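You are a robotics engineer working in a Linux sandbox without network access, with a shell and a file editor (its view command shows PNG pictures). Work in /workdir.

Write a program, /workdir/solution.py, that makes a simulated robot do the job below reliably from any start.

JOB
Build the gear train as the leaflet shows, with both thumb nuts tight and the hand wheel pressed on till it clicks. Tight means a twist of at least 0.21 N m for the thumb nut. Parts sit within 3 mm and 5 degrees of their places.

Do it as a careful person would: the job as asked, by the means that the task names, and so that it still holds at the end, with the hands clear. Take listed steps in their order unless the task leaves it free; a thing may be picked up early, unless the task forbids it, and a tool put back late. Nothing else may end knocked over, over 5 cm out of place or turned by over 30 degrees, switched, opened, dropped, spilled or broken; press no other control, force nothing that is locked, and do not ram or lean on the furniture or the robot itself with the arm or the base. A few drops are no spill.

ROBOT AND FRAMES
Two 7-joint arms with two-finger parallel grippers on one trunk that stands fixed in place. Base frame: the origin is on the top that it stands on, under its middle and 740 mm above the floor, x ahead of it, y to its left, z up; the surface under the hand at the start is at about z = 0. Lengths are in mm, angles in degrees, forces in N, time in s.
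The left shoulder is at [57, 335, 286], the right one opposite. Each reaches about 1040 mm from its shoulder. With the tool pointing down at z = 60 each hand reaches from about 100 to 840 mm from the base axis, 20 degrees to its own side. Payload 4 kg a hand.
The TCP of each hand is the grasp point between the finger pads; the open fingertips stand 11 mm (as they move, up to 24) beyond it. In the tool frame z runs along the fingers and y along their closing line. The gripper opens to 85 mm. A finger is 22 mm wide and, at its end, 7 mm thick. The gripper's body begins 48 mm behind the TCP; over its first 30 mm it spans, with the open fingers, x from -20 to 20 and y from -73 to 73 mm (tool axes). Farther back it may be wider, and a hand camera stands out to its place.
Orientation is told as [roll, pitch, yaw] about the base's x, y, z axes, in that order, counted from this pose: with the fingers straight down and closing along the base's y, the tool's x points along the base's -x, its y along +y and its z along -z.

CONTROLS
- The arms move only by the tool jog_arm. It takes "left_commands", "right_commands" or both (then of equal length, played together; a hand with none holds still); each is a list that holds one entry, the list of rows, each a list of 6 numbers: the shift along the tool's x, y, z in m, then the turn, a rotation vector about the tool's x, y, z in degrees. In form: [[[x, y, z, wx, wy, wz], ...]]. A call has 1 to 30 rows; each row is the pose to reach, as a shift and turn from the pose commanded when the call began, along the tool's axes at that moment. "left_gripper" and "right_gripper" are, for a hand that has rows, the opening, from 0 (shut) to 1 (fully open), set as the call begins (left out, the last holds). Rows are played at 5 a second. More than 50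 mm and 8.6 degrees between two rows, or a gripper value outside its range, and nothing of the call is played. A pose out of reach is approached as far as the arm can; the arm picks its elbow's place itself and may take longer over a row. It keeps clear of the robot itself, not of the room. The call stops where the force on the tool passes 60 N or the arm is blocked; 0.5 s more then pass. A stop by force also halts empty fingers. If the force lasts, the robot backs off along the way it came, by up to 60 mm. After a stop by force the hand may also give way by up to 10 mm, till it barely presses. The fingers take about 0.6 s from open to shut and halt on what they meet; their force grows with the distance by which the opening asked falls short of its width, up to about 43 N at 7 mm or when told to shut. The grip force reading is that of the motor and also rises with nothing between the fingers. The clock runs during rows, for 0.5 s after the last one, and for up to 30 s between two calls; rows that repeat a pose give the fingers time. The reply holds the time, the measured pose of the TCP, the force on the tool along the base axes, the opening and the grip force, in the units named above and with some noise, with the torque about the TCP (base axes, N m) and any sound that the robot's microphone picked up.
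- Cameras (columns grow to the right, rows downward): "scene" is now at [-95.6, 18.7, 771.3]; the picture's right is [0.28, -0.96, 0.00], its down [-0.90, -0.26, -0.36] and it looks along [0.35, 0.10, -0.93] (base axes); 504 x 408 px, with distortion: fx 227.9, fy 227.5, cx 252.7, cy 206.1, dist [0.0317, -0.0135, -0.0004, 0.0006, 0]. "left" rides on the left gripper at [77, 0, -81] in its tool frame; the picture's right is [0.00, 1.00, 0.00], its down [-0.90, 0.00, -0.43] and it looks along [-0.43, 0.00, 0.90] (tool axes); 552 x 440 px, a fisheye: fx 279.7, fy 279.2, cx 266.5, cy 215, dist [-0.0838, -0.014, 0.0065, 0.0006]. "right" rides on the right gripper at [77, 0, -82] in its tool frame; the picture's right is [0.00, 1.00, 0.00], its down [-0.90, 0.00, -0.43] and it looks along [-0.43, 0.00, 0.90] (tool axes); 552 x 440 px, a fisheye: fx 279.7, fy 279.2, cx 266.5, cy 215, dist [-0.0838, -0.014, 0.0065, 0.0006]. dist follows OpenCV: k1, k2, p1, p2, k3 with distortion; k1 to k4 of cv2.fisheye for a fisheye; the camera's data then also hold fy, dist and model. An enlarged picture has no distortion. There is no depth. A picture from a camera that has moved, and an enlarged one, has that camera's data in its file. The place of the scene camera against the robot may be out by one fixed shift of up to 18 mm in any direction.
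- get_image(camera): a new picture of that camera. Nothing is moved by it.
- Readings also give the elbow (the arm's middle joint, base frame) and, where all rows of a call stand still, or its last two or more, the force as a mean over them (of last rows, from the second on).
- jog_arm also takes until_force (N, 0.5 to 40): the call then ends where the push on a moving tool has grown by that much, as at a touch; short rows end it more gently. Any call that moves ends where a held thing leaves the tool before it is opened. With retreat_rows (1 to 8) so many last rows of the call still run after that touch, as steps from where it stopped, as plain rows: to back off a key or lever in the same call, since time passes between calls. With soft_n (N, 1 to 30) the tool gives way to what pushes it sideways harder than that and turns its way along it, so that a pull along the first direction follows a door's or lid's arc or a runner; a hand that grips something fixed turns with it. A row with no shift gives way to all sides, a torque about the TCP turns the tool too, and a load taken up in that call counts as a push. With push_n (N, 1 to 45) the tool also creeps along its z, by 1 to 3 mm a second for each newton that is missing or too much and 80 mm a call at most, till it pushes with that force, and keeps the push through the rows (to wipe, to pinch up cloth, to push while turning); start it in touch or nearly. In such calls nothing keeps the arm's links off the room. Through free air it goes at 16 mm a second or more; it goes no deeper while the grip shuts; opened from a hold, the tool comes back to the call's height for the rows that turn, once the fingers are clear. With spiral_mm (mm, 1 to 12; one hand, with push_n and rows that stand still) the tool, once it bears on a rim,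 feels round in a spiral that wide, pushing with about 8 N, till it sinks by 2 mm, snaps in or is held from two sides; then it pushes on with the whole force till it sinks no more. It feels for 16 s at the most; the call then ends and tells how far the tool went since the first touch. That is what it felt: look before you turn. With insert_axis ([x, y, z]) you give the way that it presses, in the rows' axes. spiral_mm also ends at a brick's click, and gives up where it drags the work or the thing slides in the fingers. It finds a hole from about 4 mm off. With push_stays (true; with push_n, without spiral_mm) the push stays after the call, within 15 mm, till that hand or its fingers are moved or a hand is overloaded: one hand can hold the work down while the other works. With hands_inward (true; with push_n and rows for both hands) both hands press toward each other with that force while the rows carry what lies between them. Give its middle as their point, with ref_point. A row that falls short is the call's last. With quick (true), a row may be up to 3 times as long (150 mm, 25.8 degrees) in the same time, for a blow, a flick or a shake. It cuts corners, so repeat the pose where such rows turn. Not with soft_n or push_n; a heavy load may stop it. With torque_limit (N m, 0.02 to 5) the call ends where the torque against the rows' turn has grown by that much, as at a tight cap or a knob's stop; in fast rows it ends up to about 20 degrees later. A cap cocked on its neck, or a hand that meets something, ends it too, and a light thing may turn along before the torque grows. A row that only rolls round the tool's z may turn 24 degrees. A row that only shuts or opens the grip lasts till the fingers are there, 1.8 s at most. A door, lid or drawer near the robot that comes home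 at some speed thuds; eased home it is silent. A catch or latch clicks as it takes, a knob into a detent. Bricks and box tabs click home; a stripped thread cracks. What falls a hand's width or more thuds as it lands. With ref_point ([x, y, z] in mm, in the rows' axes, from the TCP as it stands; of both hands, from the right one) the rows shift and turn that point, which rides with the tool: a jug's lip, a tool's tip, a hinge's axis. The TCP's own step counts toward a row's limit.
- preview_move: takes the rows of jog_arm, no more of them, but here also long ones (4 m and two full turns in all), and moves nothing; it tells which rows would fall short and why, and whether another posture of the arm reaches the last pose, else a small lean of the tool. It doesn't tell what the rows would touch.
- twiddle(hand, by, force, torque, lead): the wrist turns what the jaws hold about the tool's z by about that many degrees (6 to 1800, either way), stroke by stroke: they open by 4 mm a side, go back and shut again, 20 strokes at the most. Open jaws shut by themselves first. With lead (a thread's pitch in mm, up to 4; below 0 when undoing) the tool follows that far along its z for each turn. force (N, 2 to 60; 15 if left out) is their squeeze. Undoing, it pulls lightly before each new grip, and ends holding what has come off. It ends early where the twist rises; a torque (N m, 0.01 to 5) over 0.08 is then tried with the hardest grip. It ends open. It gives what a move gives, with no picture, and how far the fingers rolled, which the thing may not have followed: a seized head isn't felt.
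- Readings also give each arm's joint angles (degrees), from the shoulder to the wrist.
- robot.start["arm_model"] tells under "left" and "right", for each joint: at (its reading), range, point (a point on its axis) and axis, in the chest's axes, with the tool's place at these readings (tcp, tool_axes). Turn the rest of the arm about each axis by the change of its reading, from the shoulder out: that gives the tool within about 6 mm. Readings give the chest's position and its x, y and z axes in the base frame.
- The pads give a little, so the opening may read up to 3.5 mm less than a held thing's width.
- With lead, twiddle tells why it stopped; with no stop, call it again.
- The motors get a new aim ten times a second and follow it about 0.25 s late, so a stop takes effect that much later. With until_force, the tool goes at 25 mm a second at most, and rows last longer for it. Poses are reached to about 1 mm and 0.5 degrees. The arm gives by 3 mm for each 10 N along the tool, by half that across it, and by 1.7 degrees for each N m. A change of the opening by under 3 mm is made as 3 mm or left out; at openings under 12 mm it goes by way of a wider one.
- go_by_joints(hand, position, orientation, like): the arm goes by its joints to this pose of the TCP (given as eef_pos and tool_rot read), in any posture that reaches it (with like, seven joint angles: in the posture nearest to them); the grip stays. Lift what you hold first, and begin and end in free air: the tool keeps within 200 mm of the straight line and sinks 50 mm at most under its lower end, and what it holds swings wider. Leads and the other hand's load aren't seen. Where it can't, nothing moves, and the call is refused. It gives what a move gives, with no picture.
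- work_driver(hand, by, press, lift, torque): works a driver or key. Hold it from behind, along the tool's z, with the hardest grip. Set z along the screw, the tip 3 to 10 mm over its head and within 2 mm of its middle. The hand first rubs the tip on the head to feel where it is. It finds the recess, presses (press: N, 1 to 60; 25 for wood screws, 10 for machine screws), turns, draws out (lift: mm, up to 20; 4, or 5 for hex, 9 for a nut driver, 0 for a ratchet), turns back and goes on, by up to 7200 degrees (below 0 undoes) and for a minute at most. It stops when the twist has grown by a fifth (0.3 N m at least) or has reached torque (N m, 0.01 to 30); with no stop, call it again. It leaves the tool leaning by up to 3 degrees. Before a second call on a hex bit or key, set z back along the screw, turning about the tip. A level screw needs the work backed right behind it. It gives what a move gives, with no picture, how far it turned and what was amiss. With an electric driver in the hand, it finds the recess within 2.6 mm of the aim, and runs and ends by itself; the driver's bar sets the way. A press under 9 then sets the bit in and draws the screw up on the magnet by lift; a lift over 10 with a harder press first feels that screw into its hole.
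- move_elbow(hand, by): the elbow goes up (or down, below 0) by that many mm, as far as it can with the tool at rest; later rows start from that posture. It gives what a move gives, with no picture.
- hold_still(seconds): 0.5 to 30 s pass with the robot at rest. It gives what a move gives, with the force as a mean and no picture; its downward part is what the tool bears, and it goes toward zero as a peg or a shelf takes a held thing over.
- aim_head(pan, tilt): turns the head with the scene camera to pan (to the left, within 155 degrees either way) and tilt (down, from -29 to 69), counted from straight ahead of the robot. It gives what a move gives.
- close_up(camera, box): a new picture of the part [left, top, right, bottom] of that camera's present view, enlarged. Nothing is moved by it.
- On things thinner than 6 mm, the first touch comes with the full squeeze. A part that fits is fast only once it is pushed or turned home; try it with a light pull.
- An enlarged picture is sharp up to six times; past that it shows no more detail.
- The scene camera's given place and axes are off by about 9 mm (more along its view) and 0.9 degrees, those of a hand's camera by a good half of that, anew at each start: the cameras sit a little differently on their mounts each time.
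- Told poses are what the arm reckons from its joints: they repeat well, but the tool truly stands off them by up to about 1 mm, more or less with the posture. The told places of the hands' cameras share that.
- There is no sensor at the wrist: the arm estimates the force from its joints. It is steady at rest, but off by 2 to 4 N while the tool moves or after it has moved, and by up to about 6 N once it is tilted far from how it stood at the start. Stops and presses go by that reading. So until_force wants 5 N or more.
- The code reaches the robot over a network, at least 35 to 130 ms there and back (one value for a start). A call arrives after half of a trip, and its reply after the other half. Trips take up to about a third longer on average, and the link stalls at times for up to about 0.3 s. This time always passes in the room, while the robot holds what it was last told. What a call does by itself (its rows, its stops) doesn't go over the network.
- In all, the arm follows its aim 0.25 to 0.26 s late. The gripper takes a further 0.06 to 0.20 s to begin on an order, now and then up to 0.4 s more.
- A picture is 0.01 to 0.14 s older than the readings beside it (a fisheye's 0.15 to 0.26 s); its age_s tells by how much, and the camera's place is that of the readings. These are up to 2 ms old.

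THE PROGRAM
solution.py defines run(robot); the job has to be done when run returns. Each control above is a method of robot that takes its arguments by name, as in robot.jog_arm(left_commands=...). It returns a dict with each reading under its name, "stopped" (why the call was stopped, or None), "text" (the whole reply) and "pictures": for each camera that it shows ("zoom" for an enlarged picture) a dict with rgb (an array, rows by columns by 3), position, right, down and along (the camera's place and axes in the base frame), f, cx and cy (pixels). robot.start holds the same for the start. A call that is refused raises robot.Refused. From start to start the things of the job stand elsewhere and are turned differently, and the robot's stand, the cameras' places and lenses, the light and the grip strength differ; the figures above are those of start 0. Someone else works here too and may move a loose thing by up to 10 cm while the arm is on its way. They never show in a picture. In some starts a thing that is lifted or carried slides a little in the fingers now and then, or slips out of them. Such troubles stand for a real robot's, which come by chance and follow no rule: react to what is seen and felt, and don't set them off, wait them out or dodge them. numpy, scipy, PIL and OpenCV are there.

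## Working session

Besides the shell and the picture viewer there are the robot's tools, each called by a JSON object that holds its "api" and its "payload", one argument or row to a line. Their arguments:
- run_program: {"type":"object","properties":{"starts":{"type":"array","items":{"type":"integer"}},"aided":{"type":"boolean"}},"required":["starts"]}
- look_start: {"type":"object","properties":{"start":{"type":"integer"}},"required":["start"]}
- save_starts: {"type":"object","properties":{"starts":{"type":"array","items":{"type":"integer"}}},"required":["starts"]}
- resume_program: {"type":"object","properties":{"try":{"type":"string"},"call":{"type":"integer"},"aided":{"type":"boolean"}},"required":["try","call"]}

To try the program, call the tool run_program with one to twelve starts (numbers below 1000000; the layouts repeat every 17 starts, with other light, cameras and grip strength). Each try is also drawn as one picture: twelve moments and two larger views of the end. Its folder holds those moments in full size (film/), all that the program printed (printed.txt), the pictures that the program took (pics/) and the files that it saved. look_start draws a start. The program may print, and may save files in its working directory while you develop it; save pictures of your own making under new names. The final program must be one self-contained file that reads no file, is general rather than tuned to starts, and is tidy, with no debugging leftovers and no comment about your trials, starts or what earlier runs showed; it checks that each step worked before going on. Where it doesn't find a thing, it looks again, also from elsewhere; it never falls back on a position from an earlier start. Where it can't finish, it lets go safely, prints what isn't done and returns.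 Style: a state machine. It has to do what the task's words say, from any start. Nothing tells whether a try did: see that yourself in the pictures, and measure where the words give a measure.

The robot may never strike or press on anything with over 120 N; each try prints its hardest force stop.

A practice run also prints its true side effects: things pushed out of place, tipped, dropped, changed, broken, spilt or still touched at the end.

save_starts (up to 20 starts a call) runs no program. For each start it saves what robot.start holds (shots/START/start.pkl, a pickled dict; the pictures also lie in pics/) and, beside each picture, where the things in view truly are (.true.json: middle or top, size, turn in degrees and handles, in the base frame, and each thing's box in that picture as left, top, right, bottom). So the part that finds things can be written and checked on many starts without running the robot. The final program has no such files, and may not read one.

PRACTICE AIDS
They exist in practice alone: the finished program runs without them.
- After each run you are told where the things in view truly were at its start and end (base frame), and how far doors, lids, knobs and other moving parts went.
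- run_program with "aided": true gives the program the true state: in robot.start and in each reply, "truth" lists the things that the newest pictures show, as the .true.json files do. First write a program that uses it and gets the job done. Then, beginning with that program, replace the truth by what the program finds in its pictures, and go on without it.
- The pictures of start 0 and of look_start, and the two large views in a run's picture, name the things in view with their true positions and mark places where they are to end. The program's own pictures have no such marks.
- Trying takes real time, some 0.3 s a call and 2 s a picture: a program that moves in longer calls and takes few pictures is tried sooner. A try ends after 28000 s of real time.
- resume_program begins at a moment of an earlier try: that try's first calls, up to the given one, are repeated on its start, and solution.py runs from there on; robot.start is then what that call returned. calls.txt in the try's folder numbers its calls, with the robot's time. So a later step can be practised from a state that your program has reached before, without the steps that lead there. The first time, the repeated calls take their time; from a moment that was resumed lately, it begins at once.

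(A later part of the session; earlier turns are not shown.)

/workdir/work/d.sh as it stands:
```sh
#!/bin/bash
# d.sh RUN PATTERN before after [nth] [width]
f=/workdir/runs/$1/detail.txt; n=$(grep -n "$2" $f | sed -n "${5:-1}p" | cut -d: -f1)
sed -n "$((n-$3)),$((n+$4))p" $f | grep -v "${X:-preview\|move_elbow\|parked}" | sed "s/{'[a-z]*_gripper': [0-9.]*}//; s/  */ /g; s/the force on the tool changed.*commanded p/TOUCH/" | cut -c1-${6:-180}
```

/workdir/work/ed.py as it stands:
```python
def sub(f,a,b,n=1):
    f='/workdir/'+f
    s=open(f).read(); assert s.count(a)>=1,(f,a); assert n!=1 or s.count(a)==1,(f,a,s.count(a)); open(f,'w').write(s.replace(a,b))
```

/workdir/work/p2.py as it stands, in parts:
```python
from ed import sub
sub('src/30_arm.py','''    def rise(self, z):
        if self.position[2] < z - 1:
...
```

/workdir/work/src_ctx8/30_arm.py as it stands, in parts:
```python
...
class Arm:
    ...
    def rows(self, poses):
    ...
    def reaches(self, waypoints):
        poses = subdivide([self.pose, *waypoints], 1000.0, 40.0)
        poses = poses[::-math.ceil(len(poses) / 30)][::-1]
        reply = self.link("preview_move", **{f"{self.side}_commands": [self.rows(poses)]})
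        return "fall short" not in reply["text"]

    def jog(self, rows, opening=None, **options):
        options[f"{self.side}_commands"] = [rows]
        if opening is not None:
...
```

```bash
cd /workdir; for s in 189 190 191 192; do echo == $s; grep -E "^   part green|plan |SETBACK|SET_DOWN" runs/032_start$s/detail.txt | grep -v "^   part green.*q [0-9.]*  |" | cut -c1-170 | uniq | awk 'NR<=40'; done
```

```text
== 189
  plan left [312.5 353.3  -0. ] [360.3   0.    1.8  15.   16.    0.    0. ] -135 None
   part green gear [158.2 204.8  29.4] yaw 262 tilt 148 q 0.91 checked | err [0.1 0.9 1.7] tilt 0
  plan right [158.2 204.8  29.4] [442.   40.   14.   50.5  16.    0.    0. ] 205 [200.8 236.4   0. ]
   part green gear [160.3 203.3  29.4] yaw 254 tilt 148 q 0.92 checked | err [ 1.2 -0.3  1.7] tilt 0
SET_DOWN green gear cpu 10
   part green gear [214.5 243.9  23. ] yaw 205 tilt 90 q 0.81 checked | err [-0.1 -0.4 -3. ] tilt 90
  plan right [214.5 243.9  23. ] [384.7  48.   14.   50.5  16.    0.    0. ] -15 [243.  279.1   0. ]
   part green gear [215.4 243.1  23. ] yaw 205 tilt 90 q 0.87 checked | err [ 0.8 -1.2 -3. ] tilt 90
SET_DOWN green gear cpu 12
SETBACK preview_move was refused: -404.80902724775314 is not a number from -400 to 400
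   part green gear [245.3 278.3  -0. ] yaw 0 tilt -0 q 0.92 checked | err [ 0.3 -0.7 -0. ] tilt 0
  plan right [245.3 278.3  -0. ] [435.3   0.   21.5  15.   16.    0.    0. ] 45 None
   part green gear [245.6 278.5  -0. ] yaw 0 tilt -0 q 0.92 checked | err [ 0.6 -0.5 -0. ] tilt 0
== 190
  plan right [139.8 327.1  -0. ] [359.9 -20.    1.8  15.   16.    0.    0. ] 110 [-14.9 169.9   0. ]
  plan right [136.9 326.1  -0. ] [359.9 -30.    1.8  15.   16.    0.    0. ] 150 [105.  139.7   0. ]
SET_DOWN short spacer cpu 10
  plan right [105.6 140.1   0. ] [449.9   0.    1.8  15.   16.    0.    0. ] 90 None
   part green gear [235.9 462.7  29.4] yaw 192 tilt 148 q 0.91 checked | err [1.1 1.  1.7] tilt 0
  plan left [235.9 462.7  29.4] [372.1 -18.   14.   50.5  16.    0.    0. ] -30 [105.  139.7   0. ]
   part green gear [243.6 461.2  29.4] yaw 181 tilt 148 q 0.77 checked | err [8.7 1.1 1.7] tilt 0
SETBACK the left arm was stopped in row 16 (left hand): the held thing left the tool
   part green gear [136.4  37.6  29.4] yaw 122 tilt 148 q 0.92 checked | err [0.2 0.3 0.7] tilt 148
  plan right [136.4  37.6  29.4] [122.5 -44.   14.   50.5  16.    0.    0. ] 130 [164.8 -10.4   0. ]
   part green gear [138.5  35.5  29.4] yaw 124 tilt 148 q 0.80 checked | err [ 2.  -1.9  0.7] tilt 148
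SET_DOWN green gear cpu 16
   part green gear [182.5 -34.6  -0. ] yaw -0 tilt 0 q 0.92 checked | err [-0.5 -0.6 -0. ] tilt 0
  plan right [182.5 -34.6  -0. ] [434.9   0.   21.5  15.   16.    0.    0. ] 90 None
   part green gear [182.4 -34.5  -0. ] yaw -0 tilt 0 q 0.92 checked | err [-0.6 -0.5 -0. ] tilt 0
== 191
  plan left [  25.9 -139.6   -0. ] [630.1   0.    1.8  15.   16.    0.    0. ] -45 None
   part green gear [200.7 -25.   29.4] yaw 119 tilt 148 q 0.91 checked | err [-0.2 -1.   1.7] tilt 0
  plan right [200.7 -25.   29.4] [118.7 -36.   14.   50.5  16.    0.    0. ] 155 [194.2  38.4   0. ]
   part green gear [198.3 -22.2  29.4] yaw 114 tilt 148 q 0.68 checked | err [-1.9  2.1  1.7] tilt 0
SET_DOWN green gear cpu 11
   part green gear [142.8  59.1  -0. ] yaw 0 tilt -0 q 0.92 checked | err [ 0.8  0.1 -0. ] tilt 0
  plan right [142.8  59.1  -0. ] [495.1   0.   21.5  15.   16.    0.    0. ] -45 None
   part green gear [142.2  59.8  -0. ] yaw 0 tilt -0 q 0.92 checked | err [ 0.2  0.8 -0. ] tilt 0
SETBACK the right arm was stopped in row 7 (right hand): the held thing left the tool
   part green gear [183.4  95.8  29.4] yaw 237 tilt 148 q 0.91 checked | err [1.  0.1 1.7] tilt 180
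  plan left [183.4  95.8  29.4] [236.5 -24.   14.   50.5  16.    0.    0. ] 35 [257.9  17.3   0. ]
   part green gear [146.9 140.1  29.4] yaw 235 tilt 148 q 0.91 checked | err [0.4 0.5 1.7] tilt 180
  plan right [146.9 140.1  29.4] [415.5   0.   14.   50.5  16.    0.    0. ] 75 [257.9  17.3   0. ]
   part green gear [147.7 141.1  29.4] yaw 235 tilt 148 q 0.89 checked | err [1.1 1.6 1.7] tilt 180
SET_DOWN green gear cpu 21
   part green gear [264.   20.9  29.4] yaw 221 tilt 148 q 0.92 checked | err [1.1 0.6 1.7] tilt 180
  plan left [264.   20.9  29.4] [221.4 -44.   14.   50.5  16.    0.    0. ] 35 [257.9  17.3   0. ]
   part green gear [258.1  17.   29.4] yaw 215 tilt 148 q 0.81 checked | err [-5.3 -2.6  1.7] tilt 180
SET_DOWN green gear cpu 24
   part green gear [230.7  -1.2  -0. ] yaw -0 tilt -0 q 0.92 checked | err [ 0.7 -0.2 -0. ] tilt 0
  plan left [230.7  -1.2  -0. ] [660.1   0.   21.5  15.   16.    0.    0. ] -45 None
   part green gear [229.8  -1.8  -0. ] yaw -0 tilt -0 q 0.92 checked | err [-0.2 -0.8 -0. ] tilt 0
== 192
  plan left [189.   -6.6  -0. ] [660.1   0.    1.8  15.   16.    0.    0. ] -44 None
   part green gear [183.1 101.1  29.4] yaw 252 tilt 148 q 0.91 checked | err [0.6 0.6 1.7] tilt 0
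  plan left [183.1 101.1  29.4] [251.7 -36.   14.   50.5  16.    0.    0. ] 55 [236.3 109.5   0. ]
   part green gear [185.   95.   29.4] yaw 232 tilt 148 q 0.71 checked | err [ 0.1 -4.3  1.7] tilt 0
  plan right [185.   95.   29.4] [411.8   0.   14.   50.5  16.    0.    0. ] 75 [236.3 109.5   0. ]
   part green gear [186.5 101.6  29.4] yaw 229 tilt 148 q 0.89 checked | err [1.3 2.6 1.7] tilt 0
SET_DOWN green gear cpu 13
   part green gear [235.6 106.1  -0. ] yaw -0 tilt -0 q 0.92 checked | err [-0.4  0.1 -0. ] tilt 0
  plan right [235.6 106.1  -0. ] [435.1   0.   21.5  15.   16.    0.    0. ] -45 None
   part green gear [235.2 106.3  -0. ] yaw -0 tilt -0 q 0.92 checked | err [-0.8  0.3 -0. ] tilt 0
```

```bash
cd /workdir; work/d.sh 032_start190 SETBACK 12 1 1 260; work/d.sh 032_start191 SETBACK 8 1 1 260
```

```text
 127 238.0 l [234.2 461.2 68.9 8. -18.3] w66.4/0 F[-0.3 0.9 0.6] {'until_force': 9.0} | [227.0, 460.0, 15.0] rel [10. 0.1 53.5] tilt 0 z [0.0, 30.0]
 pic 31 left
 part green gear [243.6 461.2 29.4] yaw 181 tilt 148 q 0.77 checked | err [8.7 1.1 1.7] tilt 0
GRASP green gear cpu 12
 130 240.3 l [239.8 461.2 68.9 0.4 -17.7] w66.4/0 F[-0.9 0.3 1. ] | [227.0, 460.0, 15.0] rel [ 4.2 1.5 55.2] tilt 0 z [0.0, 30.0]
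 131 241.2 l [241.2 461.3 68.9 0.4 -18.2] w66.4/0 F[-0.8 0.5 1.1] | [227.0, 460.0, 15.0] rel [ 3.3 1. 55.6] tilt 0 z [0.0, 30.0]
 132 242.1 l [239.8 461.2 68.7 1. -18.2] w66.4/0 F[-0.5 1.1 1.9] | [227.0, 460.0, 15.0] rel [ 4.6 0.8 55. ] tilt 0 z [0.0, 30.0]
 133 244.9 l [240. 461.3 30.9 0.9 -18.3] w66.4/0 F[0.1 0.4 2.1] {'until_force': 9.0} | [227.0, 460.0, 15.0] rel [-7.4 1.1 19.2] tilt 0 z [0.0, 30.0]
 134 246.6 l [240.5 461.4 31.2 0.9 -17.8] w51.9/40 F[0.1 0.5 0.7] | [227.0, 461.0, 15.0] rel [-7.9 0.2 19.6] tilt 0 z [0.0, 30.0]
 135 248.4 l [240.5 461.1 129. 0.8 -18. ] w51.9/39 F[ 0.5 -0.9 -0.1] | [227.0, 461.0, 113.0] rel [-7.9 -0.1 19.4] tilt 0 z [98.0, 128.0]
CARRY green gear cpu 12
 136 252.1 l [114.5 140.5 128.3 -29.7 -17.7] w13.2/3 F[0. 0.5 0.3] stopped in row 16 (left hand): the held thi ['heard: thud'] | [130.0, 52.0, 17.0] rel [88.2 70.2 88.1] tilt 161 z [-9.0, 42.0]
SETBACK the left arm was stopped in row 16 (left hand): the held thing left the tool
RECOVER green gear cpu 12
GRASP green gear cpu 13
 138 243.9 r [142.5 60.1 71.8 134.9 0.2] w30.8/0 F[0.2 0.4 1.4] | [142.0, 59.0, 15.0] rel [-0.6 -1.3 56.8] tilt 0 z [0.0, 30.0]
 139 246.1 r [142.4 59.2 45.5 134.9 0.2] w30.8/0 F[ 0.4 0. -1. ] {'until_force': 9.0} | [142.0, 59.0, 15.0] rel [ 0. -0.5 30.5] tilt 0 z [0.0, 30.0]
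 140 247.9 r [142.5 59.3 45.6 134.9 0.2] w14.4/49 F[ 0.5 0.1 -0.8] | [142.0, 59.0, 15.0] rel [ 0. -0.7 30.6] tilt 0 z [0.0, 30.0]
 141 249.6 r [141.5 59.2 143.7 135. 0. ] w14.4/50 F[ 0.8 0.4 -1.2] | [141.0, 59.0, 113.0] rel [ 0.2 -0.5 30.7] tilt 0 z [98.0, 128.0]
CARRY green gear cpu 14
 143 252.3 r [218.2 -2.4 143.4 86.5 0.3] w0.0/40 F[0.5 0.3 0. ] stopped in row 7 (right hand): the held thi ['heard: thud'] | [180.0, 87.0, 16.0] rel [ 86.2 -43.8 127.8] tilt 170 z [-5.0, 37.0] !!SLIDE
SETBACK the right arm was stopped in row 7 (right hand): the held thing left the tool
RECOVER green gear cpu 14
```

```bash
cd /workdir/work; python3 - <<'E'
from ed import sub
sub('src/30_arm.py','''        reply = self.link("preview_move", **{f"{self.side}_commands": [self.rows(poses)]})
''','''        try:
            reply = self.link("preview_move", **{f"{self.side}_commands": [self.rows(poses)]})
        except Setback:     # the way is too long or too winding to be previewed
            return False
''')
E
cd ..; ./mk.sh log
```

```text
2080 solution.py
```

{"api": "run_program", "payload": {
  "starts": [193,194,195,196,197,198,199,200,201,202,203,204],
  "aided": true
}}

```text
start 193: the program ran to its end; ended at 1044 s after 428 calls; force stops 0; side effects: none; picture: runs/033_start193/film.png
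truly, at the start (base frame, mm): red gear middle [170.0, 12.0, 20.0], turned -139.0 degrees; yellow gear middle [136.0, 109.0, 20.0], turned -8.0 degrees; green gear middle [112.0, -138.0, 15.0], turned 133.0 degrees; short spacer middle [295.0, 3.0, 5.0], turned 40.0 degrees; blue pinion middle [419.0, -112.0, 32.0], turned 53.0 degrees; long pillar middle [287.0, -352.0, 21.0], turned 14.0 degrees; long pillar middle [502.0, -244.0, 21.0], turned 163.0 degrees; bearing bridge middle [361.0, -134.0, 19.0], turned -45.0 degrees; thumb nut middle [376.0, -324.0, 8.0], turned -39.0 degrees; thumb nut middle [198.0, -261.0, 8.0], turned -158.0 degrees; hand wheel middle [445.0, -514.0, 11.0], turned 26.0 degrees; leaflet middle [501.0, 6.0, 133.0], turned -45.0 degrees; cordless heat gun power switch middle [738.0, 199.0, 195.0], turned to -12.0 degrees (shut -12.0, open 12.0)
truly, at the end (base frame, mm): red gear middle [262.0, -156.0, 32.0], turned -111.0 degrees; yellow gear middle [288.0, -181.0, 32.0], turned -127.0 degrees; green gear middle [313.0, -207.0, 37.0], turned -171.0 degrees; short spacer middle [313.0, -207.0, 17.0], turned 125.0 degrees; blue pinion middle [339.0, -233.0, 44.0], turned 82.0 degrees; long pillar middle [231.0, -125.0, 31.0], turned 56.0 degrees; long pillar middle [370.0, -264.0, 31.0], turned 106.0 degrees; bearing bridge middle [301.0, -195.0, 56.0], turned -45.0 degrees; thumb nut middle [370.0, -264.0, 66.0], turned -27.0 degrees; thumb nut middle [231.0, -125.0, 66.0], turned -136.0 degrees; hand wheel middle [339.0, -233.0, 77.0], turned 12.0 degrees
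truly, parts that move: cordless heat gun power switch turns from -12 (shut) to 12 (open) degrees: -12 at the start, -12 to -12 on the way, -12 at the end
calls 359 cpu 18

start 194: the program ran to its end; ended at 1061 s after 450 calls; force stops 0; side effects: none; picture: runs/033_start194/film.png
truly, at the start (base frame, mm): red gear middle [462.0, 255.0, 20.0], turned -41.0 degrees; yellow gear middle [167.0, 189.0, 20.0], turned -60.0 degrees; green gear middle [321.0, 301.0, 15.0], turned -167.0 degrees; short spacer middle [576.0, 302.0, 5.0], turned -73.0 degrees; blue pinion middle [2.0, -109.0, 32.0], turned -71.0 degrees; long pillar middle [227.0, -84.0, 21.0], turned 13.0 degrees; long pillar middle [381.0, 2.0, 21.0], turned -177.0 degrees; bearing bridge middle [361.0, 64.0, 19.0], turned -135.0 degrees; thumb nut middle [233.0, 228.0, 8.0], turned -50.0 degrees; thumb nut middle [111.0, 112.0, 8.0], turned -78.0 degrees; hand wheel middle [209.0, -179.0, 11.0], turned -114.0 degrees; leaflet middle [508.0, -68.0, 133.0], turned -134.0 degrees
truly, at the end (base frame, mm): red gear middle [339.0, 162.0, 32.0], turned 22.0 degrees; yellow gear middle [314.0, 136.0, 32.0], turned -89.0 degrees; green gear middle [288.0, 111.0, 37.0], turned -119.0 degrees; blue pinion middle [262.0, 86.0, 44.0], turned -148.0 degrees; long pillar middle [231.0, 55.0, 31.0], turned -47.0 degrees; long pillar middle [370.0, 194.0, 31.0], turned -132.0 degrees; bearing bridge middle [301.0, 123.0, 56.0], turned -135.0 degrees; thumb nut middle [370.0, 193.0, 66.0], turned -83.0 degrees; thumb nut middle [231.0, 54.0, 66.0], turned -132.0 degrees; hand wheel middle [262.0, 86.0, 77.0], turned -174.0 degrees; filament spool middle [283.0, -735.0, 33.0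], turned 45.0 degrees
truly, parts that move: cordless heat gun power switch turns from -12 (shut) to 12 (open) degrees: -12 at the start, -12 to -12 on the way, -12 at the end
bearing bridge: it is not home
calls 382 cpu 20

start 195: the program ran to its end; ended at 1167 s after 533 calls; force stops 0; side effects: none; picture: runs/033_start195/film.png
truly, at the start (base frame, mm): red gear middle [467.0, 246.0, 20.0], turned -90.0 degrees; yellow gear middle [352.0, 277.0, 20.0], turned 71.0 degrees; green gear middle [164.0, 104.0, 15.0], turned 132.0 degrees; short spacer middle [649.0, 197.0, 5.0], turned 16.0 degrees; blue pinion middle [208.0, 150.0, 32.0], turned -31.0 degrees; long pillar middle [26.0, -81.0, 21.0], turned 120.0 degrees; long pillar middle [131.0, 26.0, 21.0], turned -67.0 degrees; bearing bridge middle [361.0, 64.0, 19.0], turned -135.0 degrees; thumb nut middle [241.0, -138.0, 8.0], turned -116.0 degrees; thumb nut middle [290.0, -89.0, 8.0], turned -94.0 degrees; hand wheel middle [30.0, -206.0, 11.0], turned 131.0 degrees; leaflet middle [506.0, -79.0, 133.0], turned -136.0 degrees; cordless heat gun power switch middle [694.0, -314.0, 195.0], turned to -12.0 degrees (shut -12.0, open 12.0)
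truly, at the end (base frame, mm): red gear middle [339.0, 162.0, 32.0], turned -22.0 degrees; yellow gear middle [313.0, 137.0, 32.0], turned 140.0 degrees; green gear middle [288.0, 111.0, 37.0], turned 107.0 degrees; short spacer middle [288.0, 111.0, 17.0], turned 55.0 degrees; blue pinion middle [262.0, 85.0, 44.0], turned -60.0 degrees; long pillar middle [231.0, 55.0, 31.0], turned 94.0 degrees; long pillar middle [370.0, 193.0, 31.0], turned -66.0 degrees; bearing bridge middle [300.0, 124.0, 56.0], turned -135.0 degrees; thumb nut middle [231.0, 54.0, 66.0], turned 174.0 degrees; thumb nut middle [370.0, 193.0, 66.0], turned -153.0 degrees; hand wheel middle [262.0, 85.0, 77.0], turned 74.0 degrees; filament spool middle [283.0, -735.0, 33.0], turned 45.0 degrees
truly, parts that move: cordless heat gun power switch turns from -12 (shut) to 12 (open) degrees: -12 at the start, -12 to -12 on the way, -12 at the end
SLIDE red gear carry [ 0.1  1.8 -0.9] 1
SLIDE yellow gear carry [-1.   1.9 -0.2] 0
hand wheel: the left arm was stopped in row 6 (left hand): the held thing left the tool
E R SLIDE hand wheel carry [-4.1 -0.1  0.6] 10
E calls 425 cpu 23

start 196: the program ran to its end; ended at 1158 s after 470 calls; force stops 0; side effects: none; picture: runs/033_start196/film.png
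truly, at the start (base frame, mm): red gear middle [158.0, 223.0, 20.0], turned -38.0 degrees; yellow gear middle [384.0, 184.0, 20.0], turned 23.0 degrees; green gear middle [477.0, 246.0, 15.0], turned 128.0 degrees; short spacer middle [289.0, 264.0, 5.0], turned 56.0 degrees; blue pinion middle [179.0, 160.0, 32.0], turned 38.0 degrees; long pillar middle [272.0, -106.0, 21.0], turned -38.0 degrees; long pillar middle [185.0, -149.0, 21.0], turned 96.0 degrees; bearing bridge middle [290.0, -7.0, 19.0], turned -135.0 degrees; thumb nut middle [148.0, -239.0, 8.0], turned -17.0 degrees; thumb nut middle [-3.0, -268.0, 8.0], turned -29.0 degrees; hand wheel middle [64.0, 62.0, 11.0], turned -118.0 degrees; leaflet middle [436.0, -129.0, 133.0], turned -133.0 degrees
truly, at the end (base frame, mm): red gear middle [268.0, 91.0, 32.0], turned -65.0 degrees; yellow gear middle [243.0, 66.0, 32.0], turned 9.0 degrees; green gear middle [217.0, 40.0, 37.0], turned 14.0 degrees; short spacer middle [217.0, 40.0, 17.0], turned 14.0 degrees; blue pinion middle [192.0, 15.0, 44.0], turned 14.0 degrees; long pillar middle [300.0, 123.0, 31.0], turned -112.0 degrees; long pillar middle [160.0, -17.0, 31.0], turned 36.0 degrees; bearing bridge middle [230.0, 53.0, 56.0], turned -135.0 degrees; thumb nut middle [299.0, 122.0, 66.0], turned 8.0 degrees; thumb nut middle [161.0, -16.0, 66.0], turned 40.0 degrees; hand wheel middle [192.0, 15.0, 77.0], turned -136.0 degrees; filament spool middle [212.0, -806.0, 33.0], turned 45.0 degrees; build plate middle [404.0, -658.0, 20.0], turned 45.0 degrees
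truly, parts that move: cordless heat gun power switch turns from -12 (shut) to 12 (open) degrees: -12 at the start, -12 to -12 on the way, -12 at the end
calls 398 cpu 43

start 197: the program ran to its end; ended at 1085 s after 454 calls; force stops 0; side effects: none; picture: runs/033_start197/film.png
truly, at the start (base frame, mm): red gear middle [502.0, 298.0, 20.0], turned 93.0 degrees; yellow gear middle [233.0, 219.0, 20.0], turned -130.0 degrees; green gear middle [238.0, 407.0, 15.0], turned -33.0 degrees; short spacer middle [498.0, 159.0, 5.0], turned 54.0 degrees; blue pinion middle [136.0, 41.0, 32.0], turned 164.0 degrees; long pillar middle [437.0, 53.0, 21.0], turned -146.0 degrees; long pillar middle [18.0, -114.0, 21.0], turned 17.0 degrees; bearing bridge middle [361.0, 64.0, 19.0], turned -135.0 degrees; thumb nut middle [254.0, -81.0, 8.0], turned -105.0 degrees; thumb nut middle [87.0, -27.0, 8.0], turned 71.0 degrees; hand wheel middle [199.0, -107.0, 11.0], turned 41.0 degrees; leaflet middle [501.0, -77.0, 133.0], turned -135.0 degrees
truly, at the end (base frame, mm): red gear middle [339.0, 162.0, 32.0], turned 140.0 degrees; yellow gear middle [313.0, 136.0, 32.0], turned -149.0 degrees; green gear middle [288.0, 111.0, 37.0], turned -69.0 degrees; short spacer middle [288.0, 111.0, 17.0], turned 61.0 degrees; blue pinion middle [262.0, 86.0, 44.0], turned 146.0 degrees; long pillar middle [370.0, 193.0, 31.0], turned 139.0 degrees; long pillar middle [231.0, 54.0, 31.0], turned 1.0 degrees; bearing bridge middle [300.0, 123.0, 56.0], turned -135.0 degrees; thumb nut middle [370.0, 193.0, 66.0], turned -119.0 degrees; thumb nut middle [231.0, 54.0, 66.0], turned 106.0 degrees; hand wheel middle [262.0, 86.0, 77.0], turned -19.0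 degrees; filament spool middle [283.0, -735.0, 33.0], turned 45.0 degrees
truly, parts that move: cordless heat gun power switch turns from -12 (shut) to 12 (open) degrees: -12 at the start, -12 to -12 on the way, -12 at the end
S calls 385 cpu 18

start 198: the program ran to its end; ended at 1067 s after 454 calls; force stops 0; side effects: none; picture: runs/033_start198/film.png
truly, at the start (base frame, mm): red gear middle [122.0, 182.0, 20.0], turned 4.0 degrees; yellow gear middle [198.0, 262.0, 20.0], turned -30.0 degrees; green gear middle [313.0, 367.0, 15.0], turned -124.0 degrees; short spacer middle [400.0, 30.0, 5.0], turned 129.0 degrees; blue pinion middle [43.0, -180.0, 32.0], turned -162.0 degrees; long pillar middle [258.0, 217.0, 21.0], turned -69.0 degrees; long pillar middle [184.0, -25.0, 27.0], turned -92.0 degrees; bearing bridge middle [361.0, 64.0, 19.0], turned -135.0 degrees; thumb nut middle [365.0, -15.0, 8.0], turned -70.0 degrees; thumb nut middle [263.0, -201.0, 8.0], turned 24.0 degrees; hand wheel middle [98.0, 98.0, 11.0], turned -178.0 degrees; leaflet middle [514.0, -68.0, 133.0], turned -134.0 degrees
truly, at the end (base frame, mm): red gear middle [339.0, 162.0, 32.0], turned -27.0 degrees; yellow gear middle [313.0, 137.0, 32.0], turned -64.0 degrees; green gear middle [288.0, 111.0, 37.0], turned -93.0 degrees; short spacer middle [288.0, 111.0, 17.0], turned 65.0 degrees; blue pinion middle [262.0, 85.0, 44.0], turned -167.0 degrees; long pillar middle [370.0, 193.0, 31.0], turned -102.0 degrees; long pillar middle [231.0, 54.0, 31.0], turned -72.0 degrees; bearing bridge middle [300.0, 123.0, 56.0], turned -135.0 degrees; thumb nut middle [231.0, 54.0, 66.0], turned -136.0 degrees; thumb nut middle [370.0, 193.0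, 66.0], turned -180.0 degrees; hand wheel middle [262.0, 85.0, 77.0], turned 136.0 degrees; filament spool middle [283.0, -735.0, 33.0], turned 45.0 degrees
truly, parts that move: cordless heat gun power switch turns from -12 (shut) to 12 (open) degrees: -12 at the start, -12 to -12 on the way, -12 at the end
short spacer: the fingers closed to 0.0 mm
E SLIDE bearing bridge align [ 0.5 -0.8  2. ] 0
S calls 385 cpu 20

start 199: the program ran to its end; ended at 912 s after 375 calls; force stops 0; side effects: none; picture: runs/033_start199/film.png
truly, at the start (base frame, mm): red gear middle [421.0, 345.0, 20.0], turned -49.0 degrees; yellow gear middle [459.0, 427.0, 20.0], turned -180.0 degrees; green gear middle [258.0, 262.0, 15.0], turned 114.0 degrees; short spacer middle [423.0, 266.0, 5.0], turned 136.0 degrees; blue pinion middle [187.0, 177.0, 32.0], turned -10.0 degrees; long pillar middle [102.0, 121.0, 21.0], turned 4.0 degrees; long pillar middle [366.0, -14.0, 21.0], turned -68.0 degrees; bearing bridge middle [361.0, 64.0, 19.0], turned -135.0 degrees; thumb nut middle [432.0, 49.0, 8.0], turned 48.0 degrees; thumb nut middle [283.0, -65.0, 8.0], turned -13.0 degrees; hand wheel middle [113.0, -3.0, 11.0], turned -171.0 degrees; leaflet middle [501.0, -77.0, 133.0], turned -135.0 degrees
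truly, at the end (base frame, mm): red gear middle [339.0, 162.0, 32.0], turned 0.0 degrees; yellow gear middle [314.0, 136.0, 32.0], turned -154.0 degrees; green gear middle [288.0, 111.0, 37.0], turned 77.0 degrees; short spacer middle [288.0, 111.0, 17.0], turned -148.0 degrees; blue pinion middle [263.0, 85.0, 44.0], turned -36.0 degrees; long pillar middle [231.0, 54.0, 31.0], turned -41.0 degrees; long pillar middle [370.0, 194.0, 31.0], turned -125.0 degrees; bearing bridge middle [301.0, 124.0, 56.0], turned -135.0 degrees; thumb nut middle [370.0, 193.0, 66.0], turned -32.0 degrees; thumb nut middle [231.0, 54.0, 66.0], turned -43.0 degrees; hand wheel middle [263.0, 85.0, 77.0], turned -170.0 degrees; filament spool middle [283.0, -735.0, 33.0], turned 45.0 degrees
truly, parts that move: cordless heat gun power switch turns from -12 (shut) to 12 (open) degrees: -12 at the start, -12 to -12 on the way, -12 at the end
calls 317 cpu 16

start 200: the program ran to its end; ended at 1088 s after 493 calls; force stops 0; side effects: none; picture: runs/033_start200/film.png
truly, at the start (base frame, mm): red gear middle [413.0, 397.0, 20.0], turned -112.0 degrees; yellow gear middle [524.0, 175.0, 20.0], turned -134.0 degrees; green gear middle [425.0, 261.0, 15.0], turned 136.0 degrees; short spacer middle [497.0, 238.0, 5.0], turned -7.0 degrees; blue pinion middle [107.0, -203.0, 32.0], turned -163.0 degrees; long pillar middle [267.0, -60.0, 21.0], turned 31.0 degrees; long pillar middle [144.0, -152.0, 21.0], turned -119.0 degrees; bearing bridge middle [361.0, 64.0, 19.0], turned -135.0 degrees; thumb nut middle [226.0, -97.0, 8.0], turned -119.0 degrees; thumb nut middle [123.0, 34.0, 8.0], turned -50.0 degrees; hand wheel middle [195.0, 163.0,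 11.0], turned -32.0 degrees; leaflet middle [417.0, -105.0, 133.0], turned -137.0 degrees; cordless heat gun power switch middle [694.0, -314.0, 195.0], turned to -12.0 degrees (shut -12.0, open 12.0)
truly, at the end (base frame, mm): red gear middle [339.0, 162.0, 32.0], turned -82.0 degrees; yellow gear middle [314.0, 137.0, 32.0], turned -56.0 degrees; green gear middle [288.0, 111.0, 37.0], turned -146.0 degrees; short spacer middle [288.0, 111.0, 17.0], turned 168.0 degrees; blue pinion middle [262.0, 86.0, 44.0], turned 120.0 degrees; long pillar middle [370.0, 193.0, 31.0], turned 154.0 degrees; long pillar middle [232.0, 54.0, 31.0], turned -161.0 degrees; bearing bridge middle [301.0, 124.0, 56.0], turned -135.0 degrees; thumb nut middle [370.0, 193.0, 66.0], turned 128.0 degrees; thumb nut middle [231.0, 54.0, 66.0], turned -91.0 degrees; hand wheel middle [262.0, 86.0, 77.0], turned -62.0 degrees; filament spool middle [283.0, -735.0, 33.0], turned 45.0 degrees
truly, parts that move: cordless heat gun power switch turns from -12 (shut) to 12 (open) degrees: -12 at the start, -12 to -12 on the way, -12 at the end
yellow gear: the left arm was stopped in row 4 (left hand): the held thing left the tool
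E SLIDE short spacer carry [238.5  16.8  90.6] 145
short spacer: the left arm was stopped in row 5 (left hand): the held thing left the tool
E S calls 418 cpu 24

start 201: the program ran to its end; ended at 1176 s after 500 calls; force stops 0; side effects: none; picture: runs/033_start201/film.png
truly, at the start (base frame, mm): red gear middle [148.0, 284.0, 20.0], turned 40.0 degrees; yellow gear middle [565.0, 216.0, 20.0], turned 8.0 degrees; green gear middle [451.0, 285.0, 15.0], turned -26.0 degrees; short spacer middle [467.0, 170.0, 5.0], turned -113.0 degrees; blue pinion middle [77.0, 104.0, 32.0], turned -127.0 degrees; long pillar middle [205.0, 167.0, 21.0], turned -168.0 degrees; long pillar middle [105.0, -154.0, 21.0], turned -116.0 degrees; bearing bridge middle [361.0, 64.0, 19.0], turned -135.0 degrees; thumb nut middle [126.0, 176.0, 8.0], turned -88.0 degrees; thumb nut middle [268.0, 229.0, 8.0], turned 89.0 degrees; hand wheel middle [269.0, -77.0, 11.0], turned 170.0 degrees; leaflet middle [494.0, -91.0, 133.0], turned -134.0 degrees
truly, at the end (base frame, mm): red gear middle [339.0, 162.0, 32.0], turned -3.0 degrees; yellow gear middle [314.0, 137.0, 32.0], turned 69.0 degrees; green gear middle [288.0, 111.0, 37.0], turned 35.0 degrees; short spacer middle [288.0, 111.0, 17.0], turned -99.0 degrees; blue pinion middle [262.0, 85.0, 44.0], turned -169.0 degrees; long pillar middle [370.0, 193.0, 31.0], turned 159.0 degrees; long pillar middle [231.0, 55.0, 31.0], turned -160.0 degrees; bearing bridge middle [300.0, 124.0, 56.0], turned -135.0 degrees; thumb nut middle [231.0, 54.0, 66.0], turned -10.0 degrees; thumb nut middle [370.0, 193.0, 66.0], turned 45.0 degrees; hand wheel middle [262.0, 85.0, 77.0], turned 170.0 degrees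; filament spool middle [283.0, -735.0, 33.0], turned 45.0 degrees
truly, parts that move: cordless heat gun power switch turns from -12 (shut) to 12 (open) degrees: -12 at the start, -12 to -12 on the way, -12 at the end
SLIDE yellow gear carry [-0.1 -0.1 -4.4] 0
thumb nut: the fingers closed to 0.0 mm
E E calls 421 cpu 22

start 202: the program ran to its end; ended at 1012 s after 412 calls; force stops 0; side effects: none; picture: runs/033_start202/film.png
truly, at the start (base frame, mm): red gear middle [486.0, 225.0, 20.0], turned -88.0 degrees; yellow gear middle [237.0, 183.0, 20.0], turned 30.0 degrees; green gear middle [599.0, 300.0, 15.0], turned -91.0 degrees; short spacer middle [296.0, 254.0, 5.0], turned -107.0 degrees; blue pinion middle [66.0, -150.0, 32.0], turned -94.0 degrees; long pillar middle [270.0, -132.0, 21.0], turned -97.0 degrees; long pillar middle [181.0, 141.0, 21.0], turned -37.0 degrees; bearing bridge middle [361.0, 64.0, 19.0], turned -135.0 degrees; thumb nut middle [250.0, -74.0, 8.0], turned 78.0 degrees; thumb nut middle [113.0, 32.0, 8.0], turned 52.0 degrees; hand wheel middle [372.0, -14.0, 11.0], turned -2.0 degrees; leaflet middle [501.0, -77.0, 133.0], turned -135.0 degrees; cordless heat gun power switch middle [694.0, -314.0, 195.0], turned to -12.0 degrees (shut -12.0, open 12.0)
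truly, at the end (base frame, mm): red gear middle [339.0, 162.0, 32.0], turned -24.0 degrees; yellow gear middle [313.0, 137.0, 32.0], turned 0.0 degrees; green gear middle [288.0, 111.0, 37.0], turned -41.0 degrees; short spacer middle [288.0, 111.0, 17.0], turned -137.0 degrees; blue pinion middle [262.0, 85.0, 44.0], turned -126.0 degrees; long pillar middle [231.0, 55.0, 31.0], turned 172.0 degrees; long pillar middle [370.0, 193.0, 31.0], turned -68.0 degrees; bearing bridge middle [300.0, 123.0, 56.0], turned -135.0 degrees; thumb nut middle [370.0, 193.0, 66.0], turned 61.0 degrees; thumb nut middle [231.0, 54.0, 66.0], turned 31.0 degrees; hand wheel middle [262.0, 85.0, 77.0], turned -92.0 degrees; filament spool middle [283.0, -735.0, 33.0], turned 45.0 degrees
truly, parts that move: cordless heat gun power switch turns from -12 (shut) to 12 (open) degrees: -12 at the start, -12 to -12 on the way, -12 at the end
S calls 349 cpu 18

start 203: the program ran to its end; ended at 1053 s after 446 calls; force stops 0; side effects: none; picture: runs/033_start203/film.png
truly, at the start (base frame, mm): red gear middle [636.0, 251.0, 20.0], turned -102.0 degrees; yellow gear middle [438.0, 333.0, 20.0], turned -88.0 degrees; green gear middle [499.0, 444.0, 15.0], turned 156.0 degrees; short spacer middle [290.0, 376.0, 5.0], turned 7.0 degrees; blue pinion middle [84.0, 133.0, 32.0], turned -97.0 degrees; long pillar middle [481.0, 156.0, 21.0], turned -33.0 degrees; long pillar middle [187.0, -160.0, 21.0], turned 135.0 degrees; bearing bridge middle [361.0, 134.0, 19.0], turned -135.0 degrees; thumb nut middle [177.0, 253.0, 8.0], turned 148.0 degrees; thumb nut middle [235.0, -35.0, 8.0], turned 49.0 degrees; hand wheel middle [56.0, -108.0, 11.0],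 turned 80.0 degrees; leaflet middle [485.0, -27.0, 133.0], turned -136.0 degrees
truly, at the end (base frame, mm): red gear middle [339.0, 232.0, 32.0], turned -57.0 degrees; yellow gear middle [313.0, 207.0, 32.0], turned -43.0 degrees; green gear middle [288.0, 182.0, 37.0], turned -176.0 degrees; short spacer middle [288.0, 182.0, 17.0], turned -31.0 degrees; long pillar middle [370.0, 264.0, 31.0], turned -109.0 degrees; bearing bridge middle [301.0, 194.0, 56.0], turned -135.0 degrees; thumb nut middle [231.0, 125.0, 66.0], turned 110.0 degrees; thumb nut middle [370.0, 264.0, 66.0], turned 150.0 degrees; hand wheel middle [262.0, 156.0, 77.0], turned -130.0 degrees; filament spool middle [283.0, -665.0, 33.0], turned 45.0 degrees
truly, parts that move: cordless heat gun power switch turns from -12 (shut) to 12 (open) degrees: -12 at the start, -12 to -12 on the way, -12 at the end
SLIDE long pillar carry [-1.4 -2.  -0.4] 0
S calls 377 cpu 18

start 204: the program ran to its end; ended at 1037 s after 435 calls; force stops 0; side effects: none; picture: runs/033_start204/film.png
truly, at the start (base frame, mm): red gear middle [149.0, 290.0, 20.0], turned -40.0 degrees; yellow gear middle [336.0, 273.0, 20.0], turned 40.0 degrees; green gear middle [461.0, 193.0, 15.0], turned 94.0 degrees; short spacer middle [235.0, 225.0, 5.0], turned -158.0 degrees; blue pinion middle [39.0, 121.0, 32.0], turned 21.0 degrees; long pillar middle [133.0, 128.0, 21.0], turned 23.0 degrees; long pillar middle [148.0, -214.0, 21.0], turned 141.0 degrees; bearing bridge middle [290.0, 64.0, 19.0], turned -135.0 degrees; thumb nut middle [170.0, -124.0, 8.0], turned -27.0 degrees; thumb nut middle [14.0, -239.0, 8.0], turned -17.0 degrees; hand wheel middle [216.0, -77.0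, 11.0], turned -32.0 degrees; leaflet middle [492.0, -12.0, 133.0], turned -136.0 degrees; cordless heat gun power switch middle [623.0, -314.0, 195.0], turned to -12.0 degrees (shut -12.0, open 12.0); cordless heat gun middle [605.0, -355.0, 99.0], turned -115.0 degrees
truly, at the end (base frame, mm): red gear middle [268.0, 162.0, 32.0], turned -72.0 degrees; yellow gear middle [243.0, 137.0, 32.0], turned 25.0 degrees; green gear middle [217.0, 111.0, 37.0], turned 125.0 degrees; short spacer middle [217.0, 111.0, 17.0], turned 120.0 degrees; blue pinion middle [191.0, 86.0, 44.0], turned -26.0 degrees; long pillar middle [299.0, 193.0, 31.0], turned -67.0 degrees; long pillar middle [160.0, 54.0, 31.0], turned 63.0 degrees; bearing bridge middle [230.0, 124.0, 56.0], turned -135.0 degrees; thumb nut middle [299.0, 193.0, 66.0], turned 121.0 degrees; thumb nut middle [161.0, 54.0, 66.0], turned 67.0 degrees; hand wheel middle [191.0, 86.0, 77.0], turned -92.0 degrees; filament spool middle [212.0, -735.0, 33.0], turned 45.0 degrees; build plate middle [404.0, -588.0, 20.0], turned 45.0 degrees
truly, parts that move: cordless heat gun power switch turns from -12 (shut) to 12 (open) degrees: -12 at the start, -12 to -12 on the way, -12 at the end
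calls 367 cpu 21
```

```bash
cd /workdir; python3 -c "
import math; print(53+6+math.sqrt(57.15**2-36)-33.15)"; for s in $(seq 193 204); do awk '/^BED/{f=1} /^INSPECT/{f=0} f' runs/033_start$s/detail.txt | grep -E "until_force" | cut -c1-260 | sed "s/^/$s/"; done; work/d.sh 033_start194 "^BED" 6 45 1 300
```

```text
82.68416666055728
193  267 490.0 l [ 301.  -194.5   83.   -43.4    0.3] w0.0/31 F[-0.5  0.9  5.6] {'until_force': 9.0}   | [301.0, -195.0, 56.0] rel [ 0.2  0.3 27. ] tilt 0 z [53.0, 59.0]
194  256 469.3 r [301.4 124.4  82.7  44.9   0.2] w0.0/32 F[-1.3 -0.5  5.9] {'until_force': 9.0}   | [301.0, 123.0, 56.0] rel [-1.4  0.8 26.7] tilt 0 z [53.0, 59.0]
194  290 537.7 r [300.8 124.4  82.5  45.2  -0.1] w0.0/32 F[-2.  -1.9  6.5] {'until_force': 9.0}   | [301.0, 123.0, 56.0] rel [-0.8  1.2 26.5] tilt 0 z [53.0, 59.0]
195  258 473.7 r [301.1 123.3  82.3  44.8   0.1] w0.0/33 F[ 0.6 -2.   3.8] {'until_force': 9.0}   | [300.0, 124.0, 56.0] rel [-0.3 -1.2 26.3] tilt 0 z [53.0, 59.0]
196  260 503.7 r [230.   52.7  82.6  43.    0.1] w0.0/41 F[-0.1 -0.1  6.6] {'until_force': 9.0}   | [230.0, 53.0, 56.0] rel [ 0.2 -0.2 26.6] tilt 0 z [53.0, 59.0]
197  267 520.9 r [300.4 123.3  82.7  43.7   0. ] w0.0/33 F[ 0.1 -1.2  5.2] {'until_force': 9.0}   | [300.0, 123.0, 56.0] rel [-0.5  0.1 26.7] tilt 0 z [53.0, 59.0]
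198  279 509.3 r [300.8 124.   82.8  44.1   0. ] w0.0/41 F[-1.  -1.6  5.8] {'until_force': 9.0}   | [300.0, 124.0, 56.0] rel [-0.6 -0.7 26.8] tilt 0 z [53.0, 59.0]
199  227 400.9 r [301.2 124.   82.6  41.5   0. ] w0.0/42 F[-0.3 -0.6  6.4] {'until_force': 9.0}   | [301.0, 124.0, 56.0] rel [-0.1 -0.1 26.6] tilt 0 z [53.0, 59.0]
200  312 537.5 r [300.4 124.2  82.6  42.7   0. ] w0.0/41 F[-0.8 -2.4  7.1] {'until_force': 9.0}   | [301.0, 124.0, 56.0] rel [ 0.3  0.5 26.6] tilt 0 z [53.0, 59.0]
201  278 550.4 r [301.2 123.8  82.8  45.6   0. ] w0.0/31 F[-1.4 -0.6  2.2] {'until_force': 9.0} ow 14 (right hand): the force on the tool changed by as much as was asked; the commanded p  | [300.0, 124.0, 56.0] rel [-0.7 -1.  26.8] tilt 0 z [53.0, 59.0]
202  264 494.4 r [301.3 123.9  82.5  42.   -0. ] w0.0/36 F[0.  0.9 3.9] {'until_force': 9.0}   | [300.0, 123.0, 56.0] rel [-1.6 -0.1 26.5] tilt 0 z [53.0, 59.0]
203  271 504.1 r [300.9 194.8  83.   42.8  -0.1] w0.0/29 F[-0.8 -1.8  8.1] {'until_force': 9.0}   | [302.0, 194.0, 56.0] rel [ 0.3  1.4 27. ] tilt 0 z [53.0, 59.0]
204  257 470.9 r [229.4 124.   82.7  42.8   0.3] w0.0/31 F[-0.9 -2.   0.2] {'until_force': 9.0} ow 14 (right hand): the force on the tool changed by as much as was asked; the commanded p  | [230.0, 124.0, 56.0] rel [ 0.3  0.4 26.7] tilt 0 z [53.0, 59.0]
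CARRY bearing bridge cpu 16
 247 445.1 r [300.1 123.8 117.3 44. 0. ] w26.0/42 F[-0.1 -0.5 0. ] | [301.0, 124.0, 101.0] rel [ 0.8 0.5 16.3] tilt 0 z [98.0, 104.0]
ALIGN bearing bridge cpu 16
 248 446.0 r [300.8 123.9 103.5 44. 0. ] w26.0/42 F[ 1.3 -0.5 0.3] | [301.0, 124.0, 87.0] rel [ 0.2 0.1 16.5] tilt 0 z [84.0, 90.0]
SEAT bearing bridge cpu 16
 249 448.7 r [300.6 123.4 75.9 44.3 0.7] w26.0/41 F[ 0.4 -0.1 -0.6] {'until_force': 9.0} ow 10 (right hand): TOUCH | [301.0, 124.0, 59.0] rel [ 0.5 -0.1 16.9] tilt 2 z [53.0, 66.0]
BED bearing bridge cpu 16
 250 459.2 r [300.3 122.6 72.2 44.9 -1.3] w26.0/42 F[-0.8 0.9 3.1] {'push_n': 10.0, 'spiral_mm': 3} stopped in row 5 (right hand): it sank and bears again, or is hel ['the right tool went since the first touch: [-0.2, -1.1, -3.7]'] | [301.0, 123.0, 56.0] rel [ 1.1 0.2 16.2] tilt 0 z [53.0, 59.0]
 251 461.0 r [300.3 122.6 72.1 44.9 -1.3] w40.3/0 F[-1.4 0.7 0.3] | [301.0, 123.0, 56.0] rel [ 1.1 0.2 16.1] tilt 0 z [53.0, 59.0]
 252 462.1 r [301.1 122.6 128.7 44.9 -1.3] w40.3/0 F[-0.7 -2.2 1.3] | [301.0, 123.0, 56.0] rel [ 1.9 -0.2 72.7] tilt 0 z [53.0, 59.0]
 253 464.1 r [300.3 122.9 127.9 44.9 -1.3] w0.0/29 F[-0.5 -1.9 0.7] | [301.0, 123.0, 56.0] rel [ 2.2 0.5 71.9] tilt 0 z [53.0, 59.0]
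 254 465.1 r [301.3 123.4 128.1 44.9 -0.2] w0.0/29 F[-0.3 -0.6 1.5] | [301.0, 123.0, 56.0] rel [-0.2 -0.2 72.1] tilt 0 z [53.0, 59.0]
 255 466.0 r [301.2 123.9 127.8 44.9 0.1] w0.0/29 F[-0.1 0.4 1.7] | [301.0, 123.0, 56.0] rel [-0.9 0.6 71.8] tilt 0 z [53.0, 59.0]
 256 469.3 r [301.4 124.4 82.7 44.9 0.2] w0.0/32 F[-1.3 -0.5 5.9] {'until_force': 9.0} | [301.0, 123.0, 56.0] rel [-1.4 0.8 26.7] tilt 0 z [53.0, 59.0]
 257 470.7 r [301.1 123.7 104.2 44.9 0.2] w0.0/29 F[-1.3 -0.2 1. ] | [301.0, 123.0, 56.0] rel [-0.7 0.5 48.2] tilt 0 z [53.0, 59.0]
 258 471.6 r [300.6 123.5 138.2 44.9 0.2] w0.0/29 F[-0.1 -0.5 -0.2] | [301.0, 123.0, 56.0] rel [-0.4 0.8 82.2] tilt 0 z [53.0, 59.0]
 259 473.4 r [300.6 123.6 138. 44.9 0.2] w41.5/0 F[-0.2 -0.5 -0.2] | [301.0, 123.0, 56.0] rel [-0.4 0.9 82. ] tilt 0 z [53.0, 59.0]
INSPECT bearing bridge cpu 16
 pic 45 right
SETBACK it is not home
RECOVER bearing bridge cpu 16
TAKE_STOCK bearing bridge cpu 16
 262 478.9 r [300.6 124.4 320.2 -79.9 0.1] w84.9/0 F[-2.3 -0.4 -0.2] | [301.0, 123.0, 56.0] rel [ 1. 0.8 264.2] tilt 0 z [53.0, 59.0]
 263 483.0 r [ 497.9 -368.4 319.2 -80.4 0. ] w84.9/0 F[-0.2 -1.3 0.8] | [301.0, 123.0, 56.0] rel [-517.4 110.8 263.8] tilt 0 z [53.0, 59.0]
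 264 487.0 r [ 125. -695.9 319.6 -79.8 0.1] w84.9/0 F[-0.4 -1.1 -0.6] | [301.0, 123.0, 56.0] rel [-775.2 -317.8 262.8] tilt 0 z [53.0, 59.0]
 pic 46 scene
 pic 47 scene
 pic 48 scene
 pic 49 scene
 pic 50 scene
 pic 51 scene
 part hand wheel [ 206.6 -173.8 -0. ] yaw -0 tilt 0 q 0.97 | err [-2.4 5.2 -0. ] tilt 0
 part bearing bridge [305.6 123.5 45.3] yaw 224 tilt 0 q 0.89 checked | err [ 4.6 0.5 -7.7] tilt 0
 part thumb nut [113.7 113.8 -0. ] yaw 0 tilt -0 q 1.00 | err [ 2.7 1.8 -0.5] tilt 0
 part thumb nut [235.9 228.6 -0. ] yaw 0 tilt 0 q 1.00 | err [ 2.9 0.6 -0.5] tilt 0
FIND bearing bridge cpu 17
CHOOSE_GRASP bearing bridge cpu 17
 plan right [305.6 123.5 45.3] [404.4 0. -3. 26. 16. 0. 0. ] 44 None
APPROACH bearing bridge cpu 17
 274 495.6 r [ 509.3 -244.1 319.7 -0.3 -0.1] w42.5/0 F[ 0.8 -0.7 -1.6] | [301.0, 123.0, 56.0] rel [-209.8 -366. 264.1] tilt 0 z [53.0, 59.0]
 275 500.1 r [306.8 123.4 127.9 44.2 0.1] w42.5/0 F[ 0.5 0.2 -0.9] | [301.0, 123.0, 56.0] rel [-4.6 -4. 71.9] tilt 0 z [53.0, 59.0]
 pic 52 right
 278 502.3 r [300.1 124.3 123. 44.2 0.1] w42.5/0 F[ 0.9 1.4 -1. ] | [301.0, 123.0, 56.0] rel [-0.4 1.3 67. ] tilt 0 z [53.0, 59.0]
 279 505.1 r [300.1 124.3 86.5 44.2 0.1] w42.5/0 F[ 0.4 -1.9 1.2] {'until_force': 9.0} | [301.0, 123.0, 56.0] rel [-0.3 1.5 30.5] tilt 0 z [53.0, 59.0]
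 pic 53 right
 part bearing bridge [301.6 124.4 45.3] yaw 224 tilt 0 q 0.81 checked | err [ 0.6 1.4 -7.7] tilt 0
GRASP bearing bridge cpu 17
 282 507.3 r [301.4 124.6 86.8 43.8 -0.1] w42.5/0 F[-0.1 -1.1 0.3] | [301.0, 123.0, 56.0] rel [-1.3 0.9 30.8] tilt 0 z [53.0, 59.0]
```

```bash
cd /workdir; work/d.sh 033_start198 SETBACK 10 1 1 220; work/d.sh 033_start201 SETBACK 10 1 1 220
```

```text
 107 193.2 r [401.9 30.2 128. 105.1 0.1] w32.0/0 F[-0.5 0.5 -0.3] | [400.0, 30.0, 5.0] rel [ 0.1 -2.1 123. ] tilt 0 z [0.0, 10.0]
 pic 27 right
 110 195.6 r [400.4 28.8 123.2 105.1 0.1] w32.0/0 F[-0.5 -0.4 -0.6] | [400.0, 30.0, 5.0] rel [ 1.1 -0.3 118.2] tilt 0 z [0.0, 10.0]
 111 198.9 r [399.9 28.1 71.6 105.1 -0.2] w32.0/0 F[-0.5 -0.5 -0.5] {'until_force': 9.0} | [400.0, 30.0, 5.0] rel [ 2. 1.2 66.6] tilt 0 z [0.0, 10.0]
 pic 28 right
 part short spacer [400.6 29.3 -0. ] yaw -0 tilt 0 q 1.00 | err [ 0.6 -0.7 -0. ] tilt 0
GRASP short spacer cpu 10
 114 201.2 r [401. 29.2 71.7 105.1 0.1] w32.0/0 F[ 0.2 -0.4 -0.5] | [400.0, 30.0, 5.0] rel [ 0.9 -1. 66.7] tilt 0 z [0.0, 10.0]
 115 204.4 r [400.6 29.4 26.1 105.1 0.1] w32.0/0 F[0.3 0.3 0. ] {'until_force': 9.0} | [449.0, 80.0, 5.0] rel [36.2 59.9 21.3] tilt 0 z [0.0, 10.0]
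 116 206.2 r [400.5 29.4 26. 105.1 0.1] w0.0/40 F[0.3 0.2 0. ] | [449.0, 80.0, 5.0] rel [36.2 60. 21.2] tilt 0 z [0.0, 10.0]
SETBACK the fingers closed to 0.0 mm
RECOVER short spacer cpu 10
 307 780.8 r [126.1 174.9 128.1 90.1 -0.1] w43.8/0 F[-1.3 1.7 -0.7] | [126.0, 176.0, 8.0] rel [ 1.3 0.3 120.1] tilt 0 z [0.0, 15.0]
 pic 50 right
 310 783.2 r [127.6 175.5 122.7 90. -0.1] w43.8/0 F[-0.1 1.6 1.3] | [126.0, 176.0, 8.0] rel [ 0.7 -1. 114.7] tilt 0 z [0.0, 15.0]
 311 786.6 r [127.7 175.3 71.7 90. -0.1] w43.8/0 F[-1.7 1.8 1.5] {'until_force': 9.0} | [126.0, 176.0, 8.0] rel [ 0.8 -1.9 63.7] tilt 0 z [0.0, 15.0]
 pic 51 right
 part thumb nut [126.9 174.7 0. ] yaw 0 tilt 0 q 0.98 | err [ 0.9 -1.3 -0.5] tilt 0
GRASP thumb nut cpu 17
 314 789.0 r [127.1 174.3 71.9 90. -0.1] w43.8/0 F[-1.7 1.2 -0.8] | [126.0, 176.0, 8.0] rel [ 1.8 -0.8 63.9] tilt 0 z [0.0, 15.0]
 315 792.2 r [126.7 174.3 25.1 90. -0.2] w43.8/0 F[-2.3 -0.2 0.9] {'until_force': 9.0} | [105.0, 236.0, 8.0] rel [ 61.8 -21.6 17. ] tilt 0 z [0.0, 15.0]
 316 794.0 r [126.7 174.5 25.4 90. -0.1] w0.0/36 F[-2.2 -0.2 0.9] | [105.0, 236.0, 8.0] rel [ 61.5 -21.6 17.4] tilt 0 z [0.0, 15.0]
SETBACK the fingers closed to 0.0 mm
RECOVER thumb nut cpu 17
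```

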